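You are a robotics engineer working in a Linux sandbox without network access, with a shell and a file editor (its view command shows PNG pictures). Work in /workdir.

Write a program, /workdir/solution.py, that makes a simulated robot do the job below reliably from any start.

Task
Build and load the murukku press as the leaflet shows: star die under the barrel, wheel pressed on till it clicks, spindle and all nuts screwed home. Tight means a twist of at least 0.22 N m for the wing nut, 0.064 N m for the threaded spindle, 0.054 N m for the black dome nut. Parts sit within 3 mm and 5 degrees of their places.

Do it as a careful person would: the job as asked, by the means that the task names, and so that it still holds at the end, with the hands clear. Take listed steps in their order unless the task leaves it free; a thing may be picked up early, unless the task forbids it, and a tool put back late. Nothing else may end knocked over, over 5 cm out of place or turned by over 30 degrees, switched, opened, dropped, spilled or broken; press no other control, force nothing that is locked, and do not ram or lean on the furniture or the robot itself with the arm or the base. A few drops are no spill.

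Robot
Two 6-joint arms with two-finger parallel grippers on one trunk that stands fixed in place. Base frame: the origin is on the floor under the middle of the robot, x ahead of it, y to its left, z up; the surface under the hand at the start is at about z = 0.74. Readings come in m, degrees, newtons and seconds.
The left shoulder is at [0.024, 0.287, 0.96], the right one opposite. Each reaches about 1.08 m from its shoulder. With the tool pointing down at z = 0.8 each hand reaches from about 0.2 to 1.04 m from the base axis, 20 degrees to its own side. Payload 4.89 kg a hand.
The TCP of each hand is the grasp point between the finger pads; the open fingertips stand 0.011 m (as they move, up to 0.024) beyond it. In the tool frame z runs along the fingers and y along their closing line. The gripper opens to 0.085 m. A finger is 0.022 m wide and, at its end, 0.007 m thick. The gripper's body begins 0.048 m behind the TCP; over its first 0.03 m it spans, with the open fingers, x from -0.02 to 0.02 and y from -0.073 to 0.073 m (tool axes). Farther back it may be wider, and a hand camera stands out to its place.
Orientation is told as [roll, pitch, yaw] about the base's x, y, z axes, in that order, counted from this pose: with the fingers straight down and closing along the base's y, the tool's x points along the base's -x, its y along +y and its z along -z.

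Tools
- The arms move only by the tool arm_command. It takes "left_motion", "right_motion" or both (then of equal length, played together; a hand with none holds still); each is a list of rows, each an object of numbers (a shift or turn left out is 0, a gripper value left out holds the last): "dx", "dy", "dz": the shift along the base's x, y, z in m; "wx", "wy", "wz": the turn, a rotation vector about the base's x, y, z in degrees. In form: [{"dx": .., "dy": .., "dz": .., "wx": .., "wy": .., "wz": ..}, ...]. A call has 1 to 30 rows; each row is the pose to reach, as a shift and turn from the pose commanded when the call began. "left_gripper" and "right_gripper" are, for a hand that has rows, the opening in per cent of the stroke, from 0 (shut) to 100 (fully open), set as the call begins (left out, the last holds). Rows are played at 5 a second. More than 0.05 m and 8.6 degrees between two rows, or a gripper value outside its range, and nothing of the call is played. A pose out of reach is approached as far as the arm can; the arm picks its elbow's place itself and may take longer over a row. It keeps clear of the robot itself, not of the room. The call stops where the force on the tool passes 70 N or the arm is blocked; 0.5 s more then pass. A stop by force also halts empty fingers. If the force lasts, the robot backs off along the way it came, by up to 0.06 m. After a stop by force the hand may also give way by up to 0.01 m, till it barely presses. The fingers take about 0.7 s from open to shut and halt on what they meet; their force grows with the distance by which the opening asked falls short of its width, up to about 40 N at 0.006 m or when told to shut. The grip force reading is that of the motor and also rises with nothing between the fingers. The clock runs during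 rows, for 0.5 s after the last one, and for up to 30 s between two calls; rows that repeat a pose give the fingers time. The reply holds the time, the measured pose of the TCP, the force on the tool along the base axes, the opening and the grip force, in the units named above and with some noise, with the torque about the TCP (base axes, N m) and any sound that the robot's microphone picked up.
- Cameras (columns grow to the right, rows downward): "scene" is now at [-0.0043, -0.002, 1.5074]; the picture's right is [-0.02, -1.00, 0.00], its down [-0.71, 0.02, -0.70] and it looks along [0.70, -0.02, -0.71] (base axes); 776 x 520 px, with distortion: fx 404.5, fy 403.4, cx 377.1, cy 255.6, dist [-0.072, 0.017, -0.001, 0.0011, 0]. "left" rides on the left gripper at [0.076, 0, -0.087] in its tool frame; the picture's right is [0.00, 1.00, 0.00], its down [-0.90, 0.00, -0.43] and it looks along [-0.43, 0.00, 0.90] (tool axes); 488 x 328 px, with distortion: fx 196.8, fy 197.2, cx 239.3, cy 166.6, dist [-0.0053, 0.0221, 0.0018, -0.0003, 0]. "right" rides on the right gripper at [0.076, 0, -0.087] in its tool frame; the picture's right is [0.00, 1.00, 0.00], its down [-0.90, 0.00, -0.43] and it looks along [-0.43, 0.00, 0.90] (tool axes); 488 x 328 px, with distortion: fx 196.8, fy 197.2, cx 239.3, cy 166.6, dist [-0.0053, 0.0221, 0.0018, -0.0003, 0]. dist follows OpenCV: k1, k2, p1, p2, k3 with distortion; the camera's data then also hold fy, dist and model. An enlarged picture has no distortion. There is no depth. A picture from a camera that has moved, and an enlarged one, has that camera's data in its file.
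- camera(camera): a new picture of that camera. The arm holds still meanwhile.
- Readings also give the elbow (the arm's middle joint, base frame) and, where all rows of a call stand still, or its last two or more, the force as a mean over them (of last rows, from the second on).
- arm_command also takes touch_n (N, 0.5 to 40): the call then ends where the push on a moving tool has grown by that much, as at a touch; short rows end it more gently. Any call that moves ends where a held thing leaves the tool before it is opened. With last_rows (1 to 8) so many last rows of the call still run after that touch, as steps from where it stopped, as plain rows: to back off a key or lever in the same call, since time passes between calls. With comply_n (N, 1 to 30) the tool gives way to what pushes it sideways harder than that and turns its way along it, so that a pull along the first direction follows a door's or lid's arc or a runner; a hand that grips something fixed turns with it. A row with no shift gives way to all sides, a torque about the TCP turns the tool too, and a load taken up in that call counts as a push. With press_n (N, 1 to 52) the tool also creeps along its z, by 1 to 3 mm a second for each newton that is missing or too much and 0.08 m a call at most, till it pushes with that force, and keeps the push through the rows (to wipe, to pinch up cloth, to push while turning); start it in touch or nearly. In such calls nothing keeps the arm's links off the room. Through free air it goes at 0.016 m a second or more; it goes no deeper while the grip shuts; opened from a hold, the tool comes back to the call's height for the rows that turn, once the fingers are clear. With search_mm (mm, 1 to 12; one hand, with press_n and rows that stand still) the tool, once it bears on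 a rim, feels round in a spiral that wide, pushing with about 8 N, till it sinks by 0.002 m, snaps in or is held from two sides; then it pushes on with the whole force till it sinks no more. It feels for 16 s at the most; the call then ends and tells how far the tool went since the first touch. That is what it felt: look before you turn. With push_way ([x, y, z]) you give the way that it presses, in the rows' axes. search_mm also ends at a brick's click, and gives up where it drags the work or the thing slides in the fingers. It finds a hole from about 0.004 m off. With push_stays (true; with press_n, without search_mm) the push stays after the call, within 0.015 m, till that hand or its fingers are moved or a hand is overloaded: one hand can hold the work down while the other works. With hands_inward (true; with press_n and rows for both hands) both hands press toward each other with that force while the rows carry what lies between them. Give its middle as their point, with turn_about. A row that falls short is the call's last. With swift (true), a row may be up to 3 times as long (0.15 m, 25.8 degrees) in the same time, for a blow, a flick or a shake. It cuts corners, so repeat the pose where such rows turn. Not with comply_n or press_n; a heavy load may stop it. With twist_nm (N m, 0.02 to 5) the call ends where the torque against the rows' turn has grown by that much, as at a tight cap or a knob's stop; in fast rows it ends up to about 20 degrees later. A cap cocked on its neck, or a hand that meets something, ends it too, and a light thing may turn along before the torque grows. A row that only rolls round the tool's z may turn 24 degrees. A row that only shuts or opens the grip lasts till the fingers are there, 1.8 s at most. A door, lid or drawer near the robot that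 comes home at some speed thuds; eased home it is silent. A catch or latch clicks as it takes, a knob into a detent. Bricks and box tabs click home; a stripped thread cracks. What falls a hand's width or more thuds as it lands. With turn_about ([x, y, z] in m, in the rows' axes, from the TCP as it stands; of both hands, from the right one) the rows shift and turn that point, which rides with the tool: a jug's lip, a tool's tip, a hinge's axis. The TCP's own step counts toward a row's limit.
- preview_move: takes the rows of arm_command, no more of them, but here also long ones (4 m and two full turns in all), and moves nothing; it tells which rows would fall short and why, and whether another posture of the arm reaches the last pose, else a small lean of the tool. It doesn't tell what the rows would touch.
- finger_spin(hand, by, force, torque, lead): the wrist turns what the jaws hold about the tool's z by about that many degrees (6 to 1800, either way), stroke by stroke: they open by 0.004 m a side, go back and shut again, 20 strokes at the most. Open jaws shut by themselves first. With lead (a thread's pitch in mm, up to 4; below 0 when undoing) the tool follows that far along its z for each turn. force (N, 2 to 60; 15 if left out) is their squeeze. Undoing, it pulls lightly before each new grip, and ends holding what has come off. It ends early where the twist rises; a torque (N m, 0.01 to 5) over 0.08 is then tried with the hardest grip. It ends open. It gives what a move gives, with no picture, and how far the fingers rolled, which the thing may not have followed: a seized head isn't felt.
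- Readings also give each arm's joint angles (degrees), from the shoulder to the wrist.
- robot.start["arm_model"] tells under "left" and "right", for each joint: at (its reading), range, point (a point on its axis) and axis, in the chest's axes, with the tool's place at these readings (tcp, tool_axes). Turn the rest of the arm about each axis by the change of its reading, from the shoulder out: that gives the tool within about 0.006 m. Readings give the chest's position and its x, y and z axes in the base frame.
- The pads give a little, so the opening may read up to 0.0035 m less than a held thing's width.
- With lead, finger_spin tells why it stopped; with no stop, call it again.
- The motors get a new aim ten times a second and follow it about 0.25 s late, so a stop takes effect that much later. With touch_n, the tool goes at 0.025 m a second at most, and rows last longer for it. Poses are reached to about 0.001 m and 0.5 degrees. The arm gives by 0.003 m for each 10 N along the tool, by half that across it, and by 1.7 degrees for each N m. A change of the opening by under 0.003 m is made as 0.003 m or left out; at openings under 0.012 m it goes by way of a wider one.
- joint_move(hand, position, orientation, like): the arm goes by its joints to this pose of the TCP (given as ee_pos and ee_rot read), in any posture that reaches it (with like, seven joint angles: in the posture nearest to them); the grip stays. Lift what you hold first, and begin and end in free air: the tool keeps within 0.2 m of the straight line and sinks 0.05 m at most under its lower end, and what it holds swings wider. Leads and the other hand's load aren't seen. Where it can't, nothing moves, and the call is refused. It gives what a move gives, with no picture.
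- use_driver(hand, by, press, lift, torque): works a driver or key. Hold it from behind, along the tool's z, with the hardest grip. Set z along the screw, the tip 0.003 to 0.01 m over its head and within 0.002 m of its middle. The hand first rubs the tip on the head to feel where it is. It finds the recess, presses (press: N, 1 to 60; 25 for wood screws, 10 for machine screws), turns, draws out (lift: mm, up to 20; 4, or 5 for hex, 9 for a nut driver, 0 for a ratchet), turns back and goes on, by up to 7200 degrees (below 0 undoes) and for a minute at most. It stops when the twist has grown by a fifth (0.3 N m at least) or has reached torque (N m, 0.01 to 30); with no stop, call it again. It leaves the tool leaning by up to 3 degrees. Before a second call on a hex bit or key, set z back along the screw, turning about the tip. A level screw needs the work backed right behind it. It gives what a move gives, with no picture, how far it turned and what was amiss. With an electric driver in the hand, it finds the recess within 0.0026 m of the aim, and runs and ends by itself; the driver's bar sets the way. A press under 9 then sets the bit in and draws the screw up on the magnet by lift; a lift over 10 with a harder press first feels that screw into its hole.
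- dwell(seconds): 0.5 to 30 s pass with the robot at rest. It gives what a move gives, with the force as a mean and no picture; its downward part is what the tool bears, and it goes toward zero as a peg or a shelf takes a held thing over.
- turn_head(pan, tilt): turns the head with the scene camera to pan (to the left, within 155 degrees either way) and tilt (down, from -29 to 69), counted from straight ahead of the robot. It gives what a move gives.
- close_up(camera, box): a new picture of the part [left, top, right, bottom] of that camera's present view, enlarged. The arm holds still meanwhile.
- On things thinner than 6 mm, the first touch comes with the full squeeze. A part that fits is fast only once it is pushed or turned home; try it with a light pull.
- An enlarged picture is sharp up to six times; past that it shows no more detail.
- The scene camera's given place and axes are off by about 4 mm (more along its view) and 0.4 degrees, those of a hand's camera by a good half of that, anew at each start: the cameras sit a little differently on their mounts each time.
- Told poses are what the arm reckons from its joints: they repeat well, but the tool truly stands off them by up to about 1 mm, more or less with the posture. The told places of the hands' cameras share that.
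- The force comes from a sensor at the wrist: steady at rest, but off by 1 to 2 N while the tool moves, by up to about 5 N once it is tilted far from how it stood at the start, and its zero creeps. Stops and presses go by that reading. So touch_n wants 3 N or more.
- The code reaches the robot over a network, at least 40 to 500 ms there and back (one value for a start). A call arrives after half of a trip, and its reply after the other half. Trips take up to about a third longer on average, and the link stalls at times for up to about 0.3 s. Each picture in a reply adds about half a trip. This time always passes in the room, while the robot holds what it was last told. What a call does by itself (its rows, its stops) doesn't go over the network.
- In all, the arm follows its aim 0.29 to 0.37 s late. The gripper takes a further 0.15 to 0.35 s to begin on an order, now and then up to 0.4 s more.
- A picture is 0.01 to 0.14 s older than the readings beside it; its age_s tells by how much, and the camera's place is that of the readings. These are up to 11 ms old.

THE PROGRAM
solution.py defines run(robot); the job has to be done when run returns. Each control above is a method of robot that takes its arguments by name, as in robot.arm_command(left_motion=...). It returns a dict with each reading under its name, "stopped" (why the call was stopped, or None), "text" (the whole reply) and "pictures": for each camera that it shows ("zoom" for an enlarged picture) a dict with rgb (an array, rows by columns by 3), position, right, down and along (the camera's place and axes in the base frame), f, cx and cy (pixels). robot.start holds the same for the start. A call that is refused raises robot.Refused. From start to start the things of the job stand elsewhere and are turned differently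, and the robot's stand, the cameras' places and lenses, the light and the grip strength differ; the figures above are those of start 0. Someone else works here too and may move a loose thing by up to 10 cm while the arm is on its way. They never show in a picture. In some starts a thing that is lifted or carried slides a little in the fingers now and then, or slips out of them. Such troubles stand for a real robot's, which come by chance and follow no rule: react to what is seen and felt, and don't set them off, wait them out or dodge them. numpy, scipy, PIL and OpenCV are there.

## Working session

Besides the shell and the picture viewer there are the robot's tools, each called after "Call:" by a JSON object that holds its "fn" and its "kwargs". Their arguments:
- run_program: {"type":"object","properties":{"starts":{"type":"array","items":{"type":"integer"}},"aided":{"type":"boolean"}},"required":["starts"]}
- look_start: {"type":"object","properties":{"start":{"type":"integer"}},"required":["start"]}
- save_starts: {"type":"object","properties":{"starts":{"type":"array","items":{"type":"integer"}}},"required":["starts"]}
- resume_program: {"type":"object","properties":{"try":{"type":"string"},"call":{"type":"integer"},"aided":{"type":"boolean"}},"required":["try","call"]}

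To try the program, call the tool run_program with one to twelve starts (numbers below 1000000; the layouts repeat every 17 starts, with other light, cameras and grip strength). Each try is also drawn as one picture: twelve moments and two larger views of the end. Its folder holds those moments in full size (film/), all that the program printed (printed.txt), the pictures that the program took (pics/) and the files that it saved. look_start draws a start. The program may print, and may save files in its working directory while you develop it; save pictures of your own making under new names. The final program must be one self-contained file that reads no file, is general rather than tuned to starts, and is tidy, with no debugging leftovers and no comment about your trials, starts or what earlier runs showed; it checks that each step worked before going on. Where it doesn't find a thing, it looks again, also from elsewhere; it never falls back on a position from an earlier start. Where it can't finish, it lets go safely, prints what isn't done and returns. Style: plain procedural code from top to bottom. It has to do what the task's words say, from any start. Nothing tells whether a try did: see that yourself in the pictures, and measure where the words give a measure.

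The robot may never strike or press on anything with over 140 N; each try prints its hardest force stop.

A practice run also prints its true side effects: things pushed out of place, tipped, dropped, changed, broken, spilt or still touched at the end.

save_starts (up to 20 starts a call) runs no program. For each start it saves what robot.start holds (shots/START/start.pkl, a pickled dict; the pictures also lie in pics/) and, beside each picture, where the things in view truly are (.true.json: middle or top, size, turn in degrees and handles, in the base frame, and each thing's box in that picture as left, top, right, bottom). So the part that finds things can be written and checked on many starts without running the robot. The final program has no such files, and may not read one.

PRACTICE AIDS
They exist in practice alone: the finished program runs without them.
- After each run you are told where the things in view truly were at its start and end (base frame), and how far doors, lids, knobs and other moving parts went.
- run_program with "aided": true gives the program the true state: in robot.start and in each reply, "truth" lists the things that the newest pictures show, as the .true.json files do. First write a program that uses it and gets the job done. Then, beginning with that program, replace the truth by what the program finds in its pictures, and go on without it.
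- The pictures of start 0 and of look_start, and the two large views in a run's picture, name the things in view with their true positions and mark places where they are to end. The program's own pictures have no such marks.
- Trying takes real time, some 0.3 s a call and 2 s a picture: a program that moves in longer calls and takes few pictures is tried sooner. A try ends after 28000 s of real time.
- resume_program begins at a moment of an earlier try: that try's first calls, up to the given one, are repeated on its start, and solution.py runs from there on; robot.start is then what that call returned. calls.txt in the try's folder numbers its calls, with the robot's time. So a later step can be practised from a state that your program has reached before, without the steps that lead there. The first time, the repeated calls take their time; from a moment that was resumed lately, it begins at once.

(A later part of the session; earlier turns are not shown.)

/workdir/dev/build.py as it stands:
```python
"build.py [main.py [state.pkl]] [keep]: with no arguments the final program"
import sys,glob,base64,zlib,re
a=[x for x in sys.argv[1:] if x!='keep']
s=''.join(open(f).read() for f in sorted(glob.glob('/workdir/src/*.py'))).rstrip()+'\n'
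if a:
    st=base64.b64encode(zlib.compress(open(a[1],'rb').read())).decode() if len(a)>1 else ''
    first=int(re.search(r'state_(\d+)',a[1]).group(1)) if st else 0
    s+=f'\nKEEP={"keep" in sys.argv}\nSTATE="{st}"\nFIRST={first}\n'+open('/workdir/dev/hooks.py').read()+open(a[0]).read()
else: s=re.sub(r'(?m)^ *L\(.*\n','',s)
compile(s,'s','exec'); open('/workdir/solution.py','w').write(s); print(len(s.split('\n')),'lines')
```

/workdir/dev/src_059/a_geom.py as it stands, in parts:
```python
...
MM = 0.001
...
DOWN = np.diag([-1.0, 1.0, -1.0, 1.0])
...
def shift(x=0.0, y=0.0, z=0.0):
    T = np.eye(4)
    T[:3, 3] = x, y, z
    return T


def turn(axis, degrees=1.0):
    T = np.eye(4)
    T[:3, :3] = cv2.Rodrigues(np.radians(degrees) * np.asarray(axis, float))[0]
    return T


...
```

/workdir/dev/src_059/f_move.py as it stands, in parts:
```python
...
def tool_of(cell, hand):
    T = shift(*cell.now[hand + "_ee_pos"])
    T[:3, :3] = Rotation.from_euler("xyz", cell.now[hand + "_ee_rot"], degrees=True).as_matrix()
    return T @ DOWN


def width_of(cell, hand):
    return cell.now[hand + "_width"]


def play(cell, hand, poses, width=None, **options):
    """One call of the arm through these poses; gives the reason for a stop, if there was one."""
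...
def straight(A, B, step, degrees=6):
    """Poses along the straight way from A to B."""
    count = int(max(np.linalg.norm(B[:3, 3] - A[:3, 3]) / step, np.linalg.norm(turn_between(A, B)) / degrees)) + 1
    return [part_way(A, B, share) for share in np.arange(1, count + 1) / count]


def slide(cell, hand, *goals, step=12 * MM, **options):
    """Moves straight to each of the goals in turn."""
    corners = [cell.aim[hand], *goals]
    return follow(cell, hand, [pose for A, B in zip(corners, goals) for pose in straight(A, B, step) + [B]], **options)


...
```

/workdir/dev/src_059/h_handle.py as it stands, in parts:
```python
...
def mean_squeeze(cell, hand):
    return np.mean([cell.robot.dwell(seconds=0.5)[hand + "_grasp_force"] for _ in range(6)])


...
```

```bash
cd /workdir && for r in runs/05[0-4]_*; do echo "== $r"; sed -n '/^W=\|^def dev_main/,$p' $r/solution.py | tail -22 | cut -c1-200 | (if [[ $r == *05[0-4]_start* && "$last" != "${r:5:3}" ]]; then cat; fi); last=${r:5:3}; cat $r/printed.txt | cut -c1-400; done; cat dev/hooks.py | head -70
```

```text
== runs/050_start48
A 1.80:36.4/0.0(1.80:52.4) 1.80:36.4/0.1(1.80:52.4) 1.90:36.4/0.1(1.70:52.4) 1.90:36.4/0.1(1.80:52.4) 1.90:36.4/0.0(1.80:52.4) 1.70:36.4/0.1(1.80:52.4) 2.10:36.4/0.0(1.80:52.4) 1.90:36.4/0.1(1.70:52.4) 1.90:36.4/0.1(1.70:52.4) 1.80:36.4/0.1(1.70:52.4) 2.00:36.4/0.0(1.70:52.4) 1.80:36.4/0.0(1.80:52.4) 1.70:36.4/0.1(1.80:52.4) 1.80:36.4/0.0(1.70:52.4) 1.80:36.4/0.0(1.90:52.4) 1.80:36.4/0.2(1.80:52.4
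time: 90.3
left_ee_pos: [0.5527, 0.0931, 1.0914]
left_ee_rot: [0.0, 0.0, 0.1]
left_force: [-0.4, 0.0, -0.1]
left_mean force: [-0.23, -0.04, -0.18]
left_torque: [0.01, -0.07, 0.02]
left_width: 0.0364
left_grasp_force: 0.0
left_joint angles: [20.5, 11.7, 0.0, 84.6, 96.3, 90.0, 20.6]
left_elbow: [0.138, 0.383, 1.3759]
right_ee_pos: [0.507, -0.4284, 1.0467]
right_ee_rot: [0.0, 0.0, 0.1]
right_force: [0.0, 0.0, 0.3]
right_mean force: [-0.26, -0.14, 0.25]
right_torque: [-0.01, 0.0, 0.0]
right_width: 0.0852
right_grasp_force: 0.0
right_joint angles: [-18.5, -7.3, 0.0, 111.0, 103.7, 90.0, -18.6]
right
B | 1 1.70:36.4/0.0>36.4 | 1 1.80:36.4/0.0>36.4 | 1 1.80:36.4/0.0>36.4 | 1 1.80:36.4/0.1>36.4 | 1 1.80:36.4/0.1>36.4 | 1 1.90:36.4/0.1>36.4 | 1 1.90:36.4/0.1>36.4 | 1 1.90:36.4/0.1>36.4 | 2 1.90:36.4/0.0>36.4 | 2 2.00:36.4/0.0>36.4 | 2 2.10:36.4/0.1>36.4 | 2 2.20:36.4/0.0>36.4 | 2 2.20:36.4/0.0>36.4 | 2 2.20:36.4/0.0>36.4 | 2 2.20:36.4/0.1>36.4 | 2 2.40:36.4/0.0>36.4 | 3 2.10:36.4/0.0>36.4 | 3 2.1
== runs/050_start55
A 1.30:36.4/0.3(1.30:52.4) 1.20:36.4/0.0(1.30:52.4) 1.50:36.4/0.1(1.40:52.4) 1.30:36.4/0.0(1.30:52.4) 1.30:36.4/0.1(1.20:52.4) 1.30:36.4/0.1(1.20:52.4) 1.30:36.4/0.0(1.30:52.4) 1.30:36.4/0.1(1.20:52.4) 1.30:36.4/0.1(1.50:52.4) 1.30:36.4/0.0(1.20:52.4) 1.30:36.4/0.1(1.30:52.4) 1.30:36.4/0.1(1.30:52.4) 1.30:36.4/0.2(1.40:52.4) 1.30:36.4/0.0(1.30:52.4) 1.30:36.4/0.0(1.40:52.4) 1.30:36.4/0.0(1.30:52.4
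time: 65.1
left_ee_pos: [0.6498, 0.2374, 1.067]
left_ee_rot: [0.0, 0.0, 0.0]
left_force: [-0.2, 0.2, -0.4]
left_mean force: [-0.07, 0.28, 0.02]
left_torque: [-0.03, -0.01, 0.0]
left_width: 0.0364
left_grasp_force: 0.0
left_joint angles: [4.7, 15.8, 0.0, 83.0, 98.8, 90.0, 4.6]
left_elbow: [0.1739, 0.4041, 1.3689]
right_ee_pos: [0.6395, -0.2654, 1.0148]
right_ee_rot: [0.0, 0.0, 0.0]
right_force: [0.2, -0.2, 0.4]
right_mean force: [0.1, -0.26, 0.41]
right_torque: [0.04, 0.03, 0.0]
right_width: 0.0852
right_grasp_force: 0.1
right_joint angles: [2.1, 14.9, 0.0, 92.0, 106.9, 90.0, 2.1]
right_elbow: 
B | 1 1.20:36.4/0.1>36.4 | 1 1.30:36.4/0.1>36.4 | 1 1.30:36.4/0.1>36.4 | 1 1.30:36.4/0.2>36.4 | 1 1.40:36.4/0.0>36.4 | 1 1.40:36.4/0.1>36.4 | 1 1.50:36.4/0.0>36.4 | 1 1.50:36.4/0.1>36.4 | 2 1.40:36.4/0.1>36.4 | 2 1.40:36.4/0.1>36.4 | 2 1.50:36.4/0.0>36.4 | 2 1.50:36.4/0.0>36.4 | 2 1.50:36.4/0.0>36.4 | 2 1.60:36.4/0.1>36.4 | 2 1.70:36.4/0.0>36.4 | 2 1.70:36.4/0.0>36.4 | 3 1.70:36.4/0.0>36.4 | 3 1.7
== runs/051_start48
def dev_main(cell):
    persist(cell, get_ready, tries=2); save('ready')
    rng=np.random.default_rng(1); thing=find(cell,'dough')
    for i in range(9):
        try:
            KINDS['dough'].give=(3,2.6,3.6)[i%3]*MM
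            place=seat(thing.pose,[0],slack=3,tilts=[(0,0,0,10,10,10,25,25,25)[i]])
            plan=plan_move(cell,thing,[place])
            if not plan: print('no plan'); continue
            e=rng.uniform(-1.2,1.2); plan.grasp=plan.grasp@shift(y=e*MM); cell.failed.append(thing.pose@plan.grasp)
            pick(cell,plan); F=mean_squeeze(cell,plan.hand)
            v=view_of_part(cell,plan.hand,SimpleNamespace(name='dough',pose=held_pose(cell)),18*MM); s=has_slid(cell,v)
            print(i,f'e {e:.1f} w {width_of(cell,plan.hand)/MM:.1f} F {F:.2f} slid {s}',end='; ')
            plan.place.way_in=MM*np.array([(0,0,30),(0,0,7)]); set_down(cell)
        except Trouble as t:
            print(i,t,end='; '); recover(cell); thing=find(cell,'dough')
    find(cell,'dough')
0 the fingers met something on their way to the dough; 1 the fingers met something on their way to the dough; 2 the fingers met something on their way to the dough; 3 the fingers met something on their way to the dough; 4 the fingers met something on their way to the dough; 5 the fingers met something on their way to the dough; 6 the fingers met something on their way to the dough; 7 the fingers m
== runs/051_start55
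0 the fingers met something on their way to the dough; 1 the fingers met something on their way to the dough; 2 the fingers met something on their way to the dough; 3 the fingers met something on their way to the dough; 4 the fingers met something on their way to the dough; 5 the fingers met something on their way to the dough; 6 the fingers met something on their way to the dough; 7 the fingers m
== runs/052_start55
42.0 1.9s 30.8>36.4 F0.3 | 42.0 1.3s 36.4>36.4 F0.2 | 42.4 1.3s 36.4>36.4 F0.1 | 42.4 1.3s 36.4>36.4 F0.0
45.2 1.3s 36.4>36.4 F0.1 | 45.2 1.1s 36.4>36.4 F0.0 | 45.2 1.3s 36.4>36.4 F0.1 | 45.2 1.3s 36.4>36.4 F0.1
57.2 1.5s 36.4>36.4 F0.0 | 57.2 1.3s 36.4>36.4 F0.2 | 57.2 1.3s 36.4>36.4 F0.1 | 57.2 1.3s 36.4>36.4 F0.1
48.4 1.3s 36.4>36.4 F0.0 | 48.4 1.3s 36.4>36.4 F0.1 | 48.4 1.3s 36.4>36.4 F0.1 | 48.4 1.2s 36.4>36.4 F0.1
43.2 1.2s 36.4>36.4 F0.1 | 43.2 1.3s 36.4>36.4 F0.1 | 43.2 1.1s 36.4>36.4 F0.1 | 43.2 1.1s 36.4>36.4 F0.1
54.4 1.5s 36.4>36.4 F0.1 | 54.4 1.3s 36.4>36.4 F0.1 | 54.4 1.5s 36.4>36.4 F0.1 | 54.4 1.3s 36.4>36.4 F0.0
61.2 1.3s 36.4>36.4 F0.1 | 61.2 1.3s 36.4>36.4 F0.0 | 61.2 1.2s 36.4>36.4 F0.0 | 61.2 1.5s 36.4>36.4 F0.0
52.4 1.2s 36.4>36.4 F0.1 | 52.4 1.2s 36.4>36.4 F0.1 | 52.4 1.3s 36.4>36.4 F0.0 | 52.4 1.5s 36.4>36.4 F0.0
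== runs/053_start55
52.0 1.3s 37.6>37.6 F0.4 | 52.4 1.5s 37.6>37.6 F0.7 | 52.8 1.3s 38.0>38.0 F0.8
42.0 1.3s 37.2>37.2 F0.8 | 42.0 1.1s 37.6>37.6 F0.8 | 42.4 1.3s 37.6>37.6 F1.1
47.6 1.5s 36.0>36.0 F1.4 | 48.0 1.2s 36.4>36.4 F1.1 | 47.2 2.1s 36.4!>36.8 F0.7 | TURN
58.8 1.5s 36.0>36.0 F1.4 | 58.8 1.3s 36.4>36.4 F0.9 | 58.4 2.2s 36.4!>36.4 F0.3
== runs/054_start48
def dev_main(cell):
    persist(cell, get_ready, tries=2); save('ready')
    thing=find(cell,'dough'); spots=free_spots(cell,thing)[:2]
    for i in range(7):
        try:
            PACE[0]=(0.35,0.35,0.35,0.6,0.6,0.99,0.99)[i]
            place=seat(moved_to(cell.base,spots[i%2]),[50*i],slack=3,tilts=[(0,15,25,0,15,0,15)[i]],way_in=[(0,0,70),(0,0,7)])
            plan=plan_move(cell,thing,[place]) or plan_move(cell,thing,[seat(place.pose,slack=3)])
            pick(cell,plan)
            travel(cell, plan.hand, shift(*plan.place.way_in[0]) @ plan.goal @ plan.grasp)
            F=mean_squeeze(cell,plan.hand)
            v=view_of_part(cell,plan.hand,SimpleNamespace(name='dough',pose=held_pose(cell)),18*MM); s=has_slid(cell,v)
            print(i,f'w {width_of(cell,plan.hand)/MM:.1f} F {F:.2f} slid {s}',end='; ')
            set_down(cell)
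        except Trouble as t:
            print(i,str(t)[:70],end='; '); recover(cell); thing=find(cell,'dough')
0 w 37.2 F 0.08 slid True; 1 the dough isn't where it was; 2 w 37.2 F 0.05 slid True; 3 the dough isn't where it was; 4 the fingers don't hold the dough; 5 the arm was stopped on its way (stopped in row 1 (right hand): the hel; 6 the fingers don't hold the dough; 
== runs/054_start55
0 w 37.6 F 0.63 slid False; 1 w 37.6 F 0.88 slid False; 2 w 35.6 F 1.37 slid False; 3 w 35.6 F 1.32 slid False; 4 the fingers don't hold the dough; 5 w 37.2 F 0.08 slid True; 6 the fingers don't hold the dough; 
== runs/054_start64
0 w 37.7 F 0.82 slid False; 1 w 37.7 F 0.87 slid False; 2 w 35.7 F 1.32 slid False; 3 w 38.1 F 0.83 slid False; 4 w 37.1 F 0.73 slid False; 5 w 37.7 F 0.32 slid False; 6 the fingers don't hold the dough; 

# ======== DEV HOOKS
import pickle,time,base64,os,zlib,json
np.set_printoptions(precision=2,suppress=True,linewidth=170)
_D=SimpleNamespace(cell=None,n=0,log=open('log.txt','w'),rec=[],k=0,truth={},moves=open('moves.txt','w'))
def L(*a):
    print(f"[{_D.n}|{_D.cell.now['time']:.0f}s]" if _D.cell else '',*a,file=_D.log,flush=True)
def rel(T):
    R=inverse(_D.cell.base)@T if getattr(_D.cell,'base',None) is not None else T
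    return f"{(R[:3,3]*1000).round(1)} tilt {angle(R[:3,2],Z):.1f} dir {heading(R[:3,2]):.0f} yaw {heading(R[:3,0]):.0f}"
class _Robot:
    def __init__(s,r): s.r=r; s.start=r.start; s.Refused=r.Refused
    def __getattr__(s,k):
        def f(**a):
            r=getattr(s.r,k)(**a); _D.n+=1
            if r.get('truth'): _D.truth[_D.n]=r['truth']
            if k=='arm_command': print(_D.n,json.dumps([a,{x:r[x] for x in r if x.endswith(('ee_pos','ee_rot','stopped','text'))}]),file=_D.moves,flush=True)
            if k not in('close_up','camera','preview_move'):
                h='left' if 'left_motion' in a or a.get('hand')=='left' else 'right'
                o={x:y for x,y in a.items() if 'motion' not in x}
                if r['stopped'] or set(o)-{h+'_gripper'} or len(a.get(h+'_motion',[]))==1 or 'sound' in r['text'].lower() or 'heard' in r['text'].lower():
                    b=_D.cell.base[:3,3] if getattr(_D.cell,'base',None) is not None else 0
                    extra=[l for l in r['text'].split('\n') if not l.startswith(('time','left','right','chest','head'))]
                    L('   >',k[:3],h[0],len(a.get(h+'_motion',[])),{x.replace(h+'_',''):np.round(y,3).tolist() for x,y in o.items()},((np.array(r[h+'_ee_pos'])-b)*1000).round(1),np.array(r[h+'_ee_rot']),'F',np.array(r[h+'_force']),'T',np.array(r[h+'_torque']),'w',round(r[h+'_width']*1000,1),r[h+'_grasp_force'],' '.join(extra).replace('the force on the tool changed by as much as was asked','TOUCH').split('; the commanded pose')[0][:400] if 'search_mm' not in a and 'press_n' not in a else ' '.join(extra)[:500])
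            return r
        return f
_locate=locate
def locate(views,shape,guesses,offsets,*a,**k):
    t0=time.time(); res=_locate(views,shape,guesses,offsets,*a,**k)
    who=sys._getframe(1).f_code.co_name
    if who not in('candidates','spot_parts'):
        name=([n for n,p in KINDS.items() if p.shape is shape]+['-'])[0].replace('steel ','')
        L(' locate',who,name,rel(res[0]),f'share {res[2]:.2f} moved {np.linalg.norm(res[0][:3,3]-guesses[0][:3,3])*1000:.1f}mm {angle(res[0][:3,2],guesses[0][:3,2]):.1f}deg {time.time()-t0:.1f}s')
        ims=[]
        for v in views[:3]:
            im=v['rgb'].copy(); _,px,_=outline_in(v,shape,res[0],6)
            for u,w in px: cv2.circle(im,(int(round(u*8)),int(round(w*8))),6,(0,255,0),-1,cv2.LINE_AA,3)
            ims.append(cv2.resize(im,(488,327)))
        _D.k+=1; cv2.imwrite(f'fit_{_D.n:04d}_{_D.k:03d}_{who}_{name.replace(" ","")}.jpg',np.hstack(ims)[:,:,::-1])
        if KEEP: _D.rec.append((who,name,[{x:v[x] for x in('rgb','eye','f','centre')}|{'blocks':v['blocks']} for v in views],guesses[0],res[0],res[2],_D.n))
    return res
import sys,traceback
def save(tag):
    c=_D.cell; pickle.dump({k:v for k,v in vars(c).items() if k not in('robot','now','fixed')},open(f'state_{_D.n:04d}_{tag}.pkl','wb'))
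def dev_cell(robot):
    c=new_cell(_Robot(robot)); _D.cell=c
    if STATE:
        vars(c).update(pickle.loads(zlib.decompress(base64.b64decode(STATE)))); note_fixtures(c); _D.n=FIRST
        for t in c.things: vars(t).update({'placed':False,'lift':LIFT}|vars(t))
        if c.held: vars(c.held).update({'aloft':True,'way_out':[],'bite':1}|vars(c.held))
    return c
def run(robot):
    c=dev_cell(robot)
    try: dev_main(c)
    except Exception: L(traceback.format_exc()); print(traceback.format_exc()[-150:])
    finally:
        if KEEP: pickle.dump(_D.rec,open('rec.pkl','wb'))
        if _D.truth: pickle.dump(_D.truth,open('truth.pkl','wb'))
```

```bash
cd /workdir && cat > dev/m8.py <<'E'
PLANS={'a':(53,36.3),'b':(53,35.0),'c':(53,33.8),'d':(41,37.4),'e':(40.2,36.6),'f':(53,38.6,35.4),'g':(53,37.4),'i':(80,36.3)}
def dev_main(cell):
    T=cell.robot.start['truth']; T=T['things'] if isinstance(T,dict) else T
    mid=np.array(next(t for t in T if t['name']=='dough log')['centre']); h='left'
    rng=np.random.default_rng(int.from_bytes(os.urandom(4),'big')); U=rng.uniform
    G=lambda yaw: shift(*mid+24.35*MM*Z)@turn(Z,yaw)@DOWN
    yaws=[0,60,-60]; out=[]; order=[k for _ in range(3) for k in rng.permutation(list(PLANS))]
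    slide(cell,h,shift(z=0.12)@G(0),step=0.04); slide(cell,h,G(0),step=0.02)
    def go(w):
        t=cell.now['time']; play(cell,h,[cell.aim[h]],w*MM); return cell.now['time']-t,width_of(cell,h)/MM,cell.now[h+'_grasp_force'],bool(cell.now['stopped'])
    for k in order[:22]:
        g=G(yaws[0]+U(-3,3))@shift(0,U(-.4,.4)*MM,0)
        play(cell,h,[cell.aim[h]]*3+straight(cell.aim[h],g,0.02,8),max(PLANS[k][0],47)*MM)
        if PLANS[k][0]<47: go(PLANS[k][0])
        r=[go(w) for w in PLANS[k][1:]]; d,w,F,s=r[-1]
        cell.now=cell.robot.dwell(seconds=0.5); F2=cell.now[h+'_grasp_force']; w2=width_of(cell,h)/MM
        bad=s or w<PLANS[k][-1]-2.6 or w<32 or d>2.1 and F+F2<1.2
        out.append(f'{k} {d:.1f}s {w:.1f}>{w2:.1f} {F:.1f}>{F2:.1f}'+'!'*s+' BAD'*bool(bad))
        if bad:
            yaws.pop(0)
            if not yaws: break
    print(' | '.join(out))
    if yaws:
        play(cell,h,[cell.aim[h]]*3,47*MM); go(42)
        r=cell.robot.finger_spin(hand=h,by=-6,force=2,lead=-1)
        print('SPIN',r[h+'_width'],r[h+'_grasp_force'],[l for l in r['text'].split('\n') if not l.startswith(('time','left','right','chest','head'))])
        cell.now=r; cell.aim[h]=tool_of(cell,h); go(47); go(36.3); print('after',width_of(cell,h),mean_squeeze(cell,h))
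    go(60); slide(cell,h,shift(z=0.06)@cell.aim[h])
E
python3 dev/build.py dev/m8.py
```

```text
2176 lines
```

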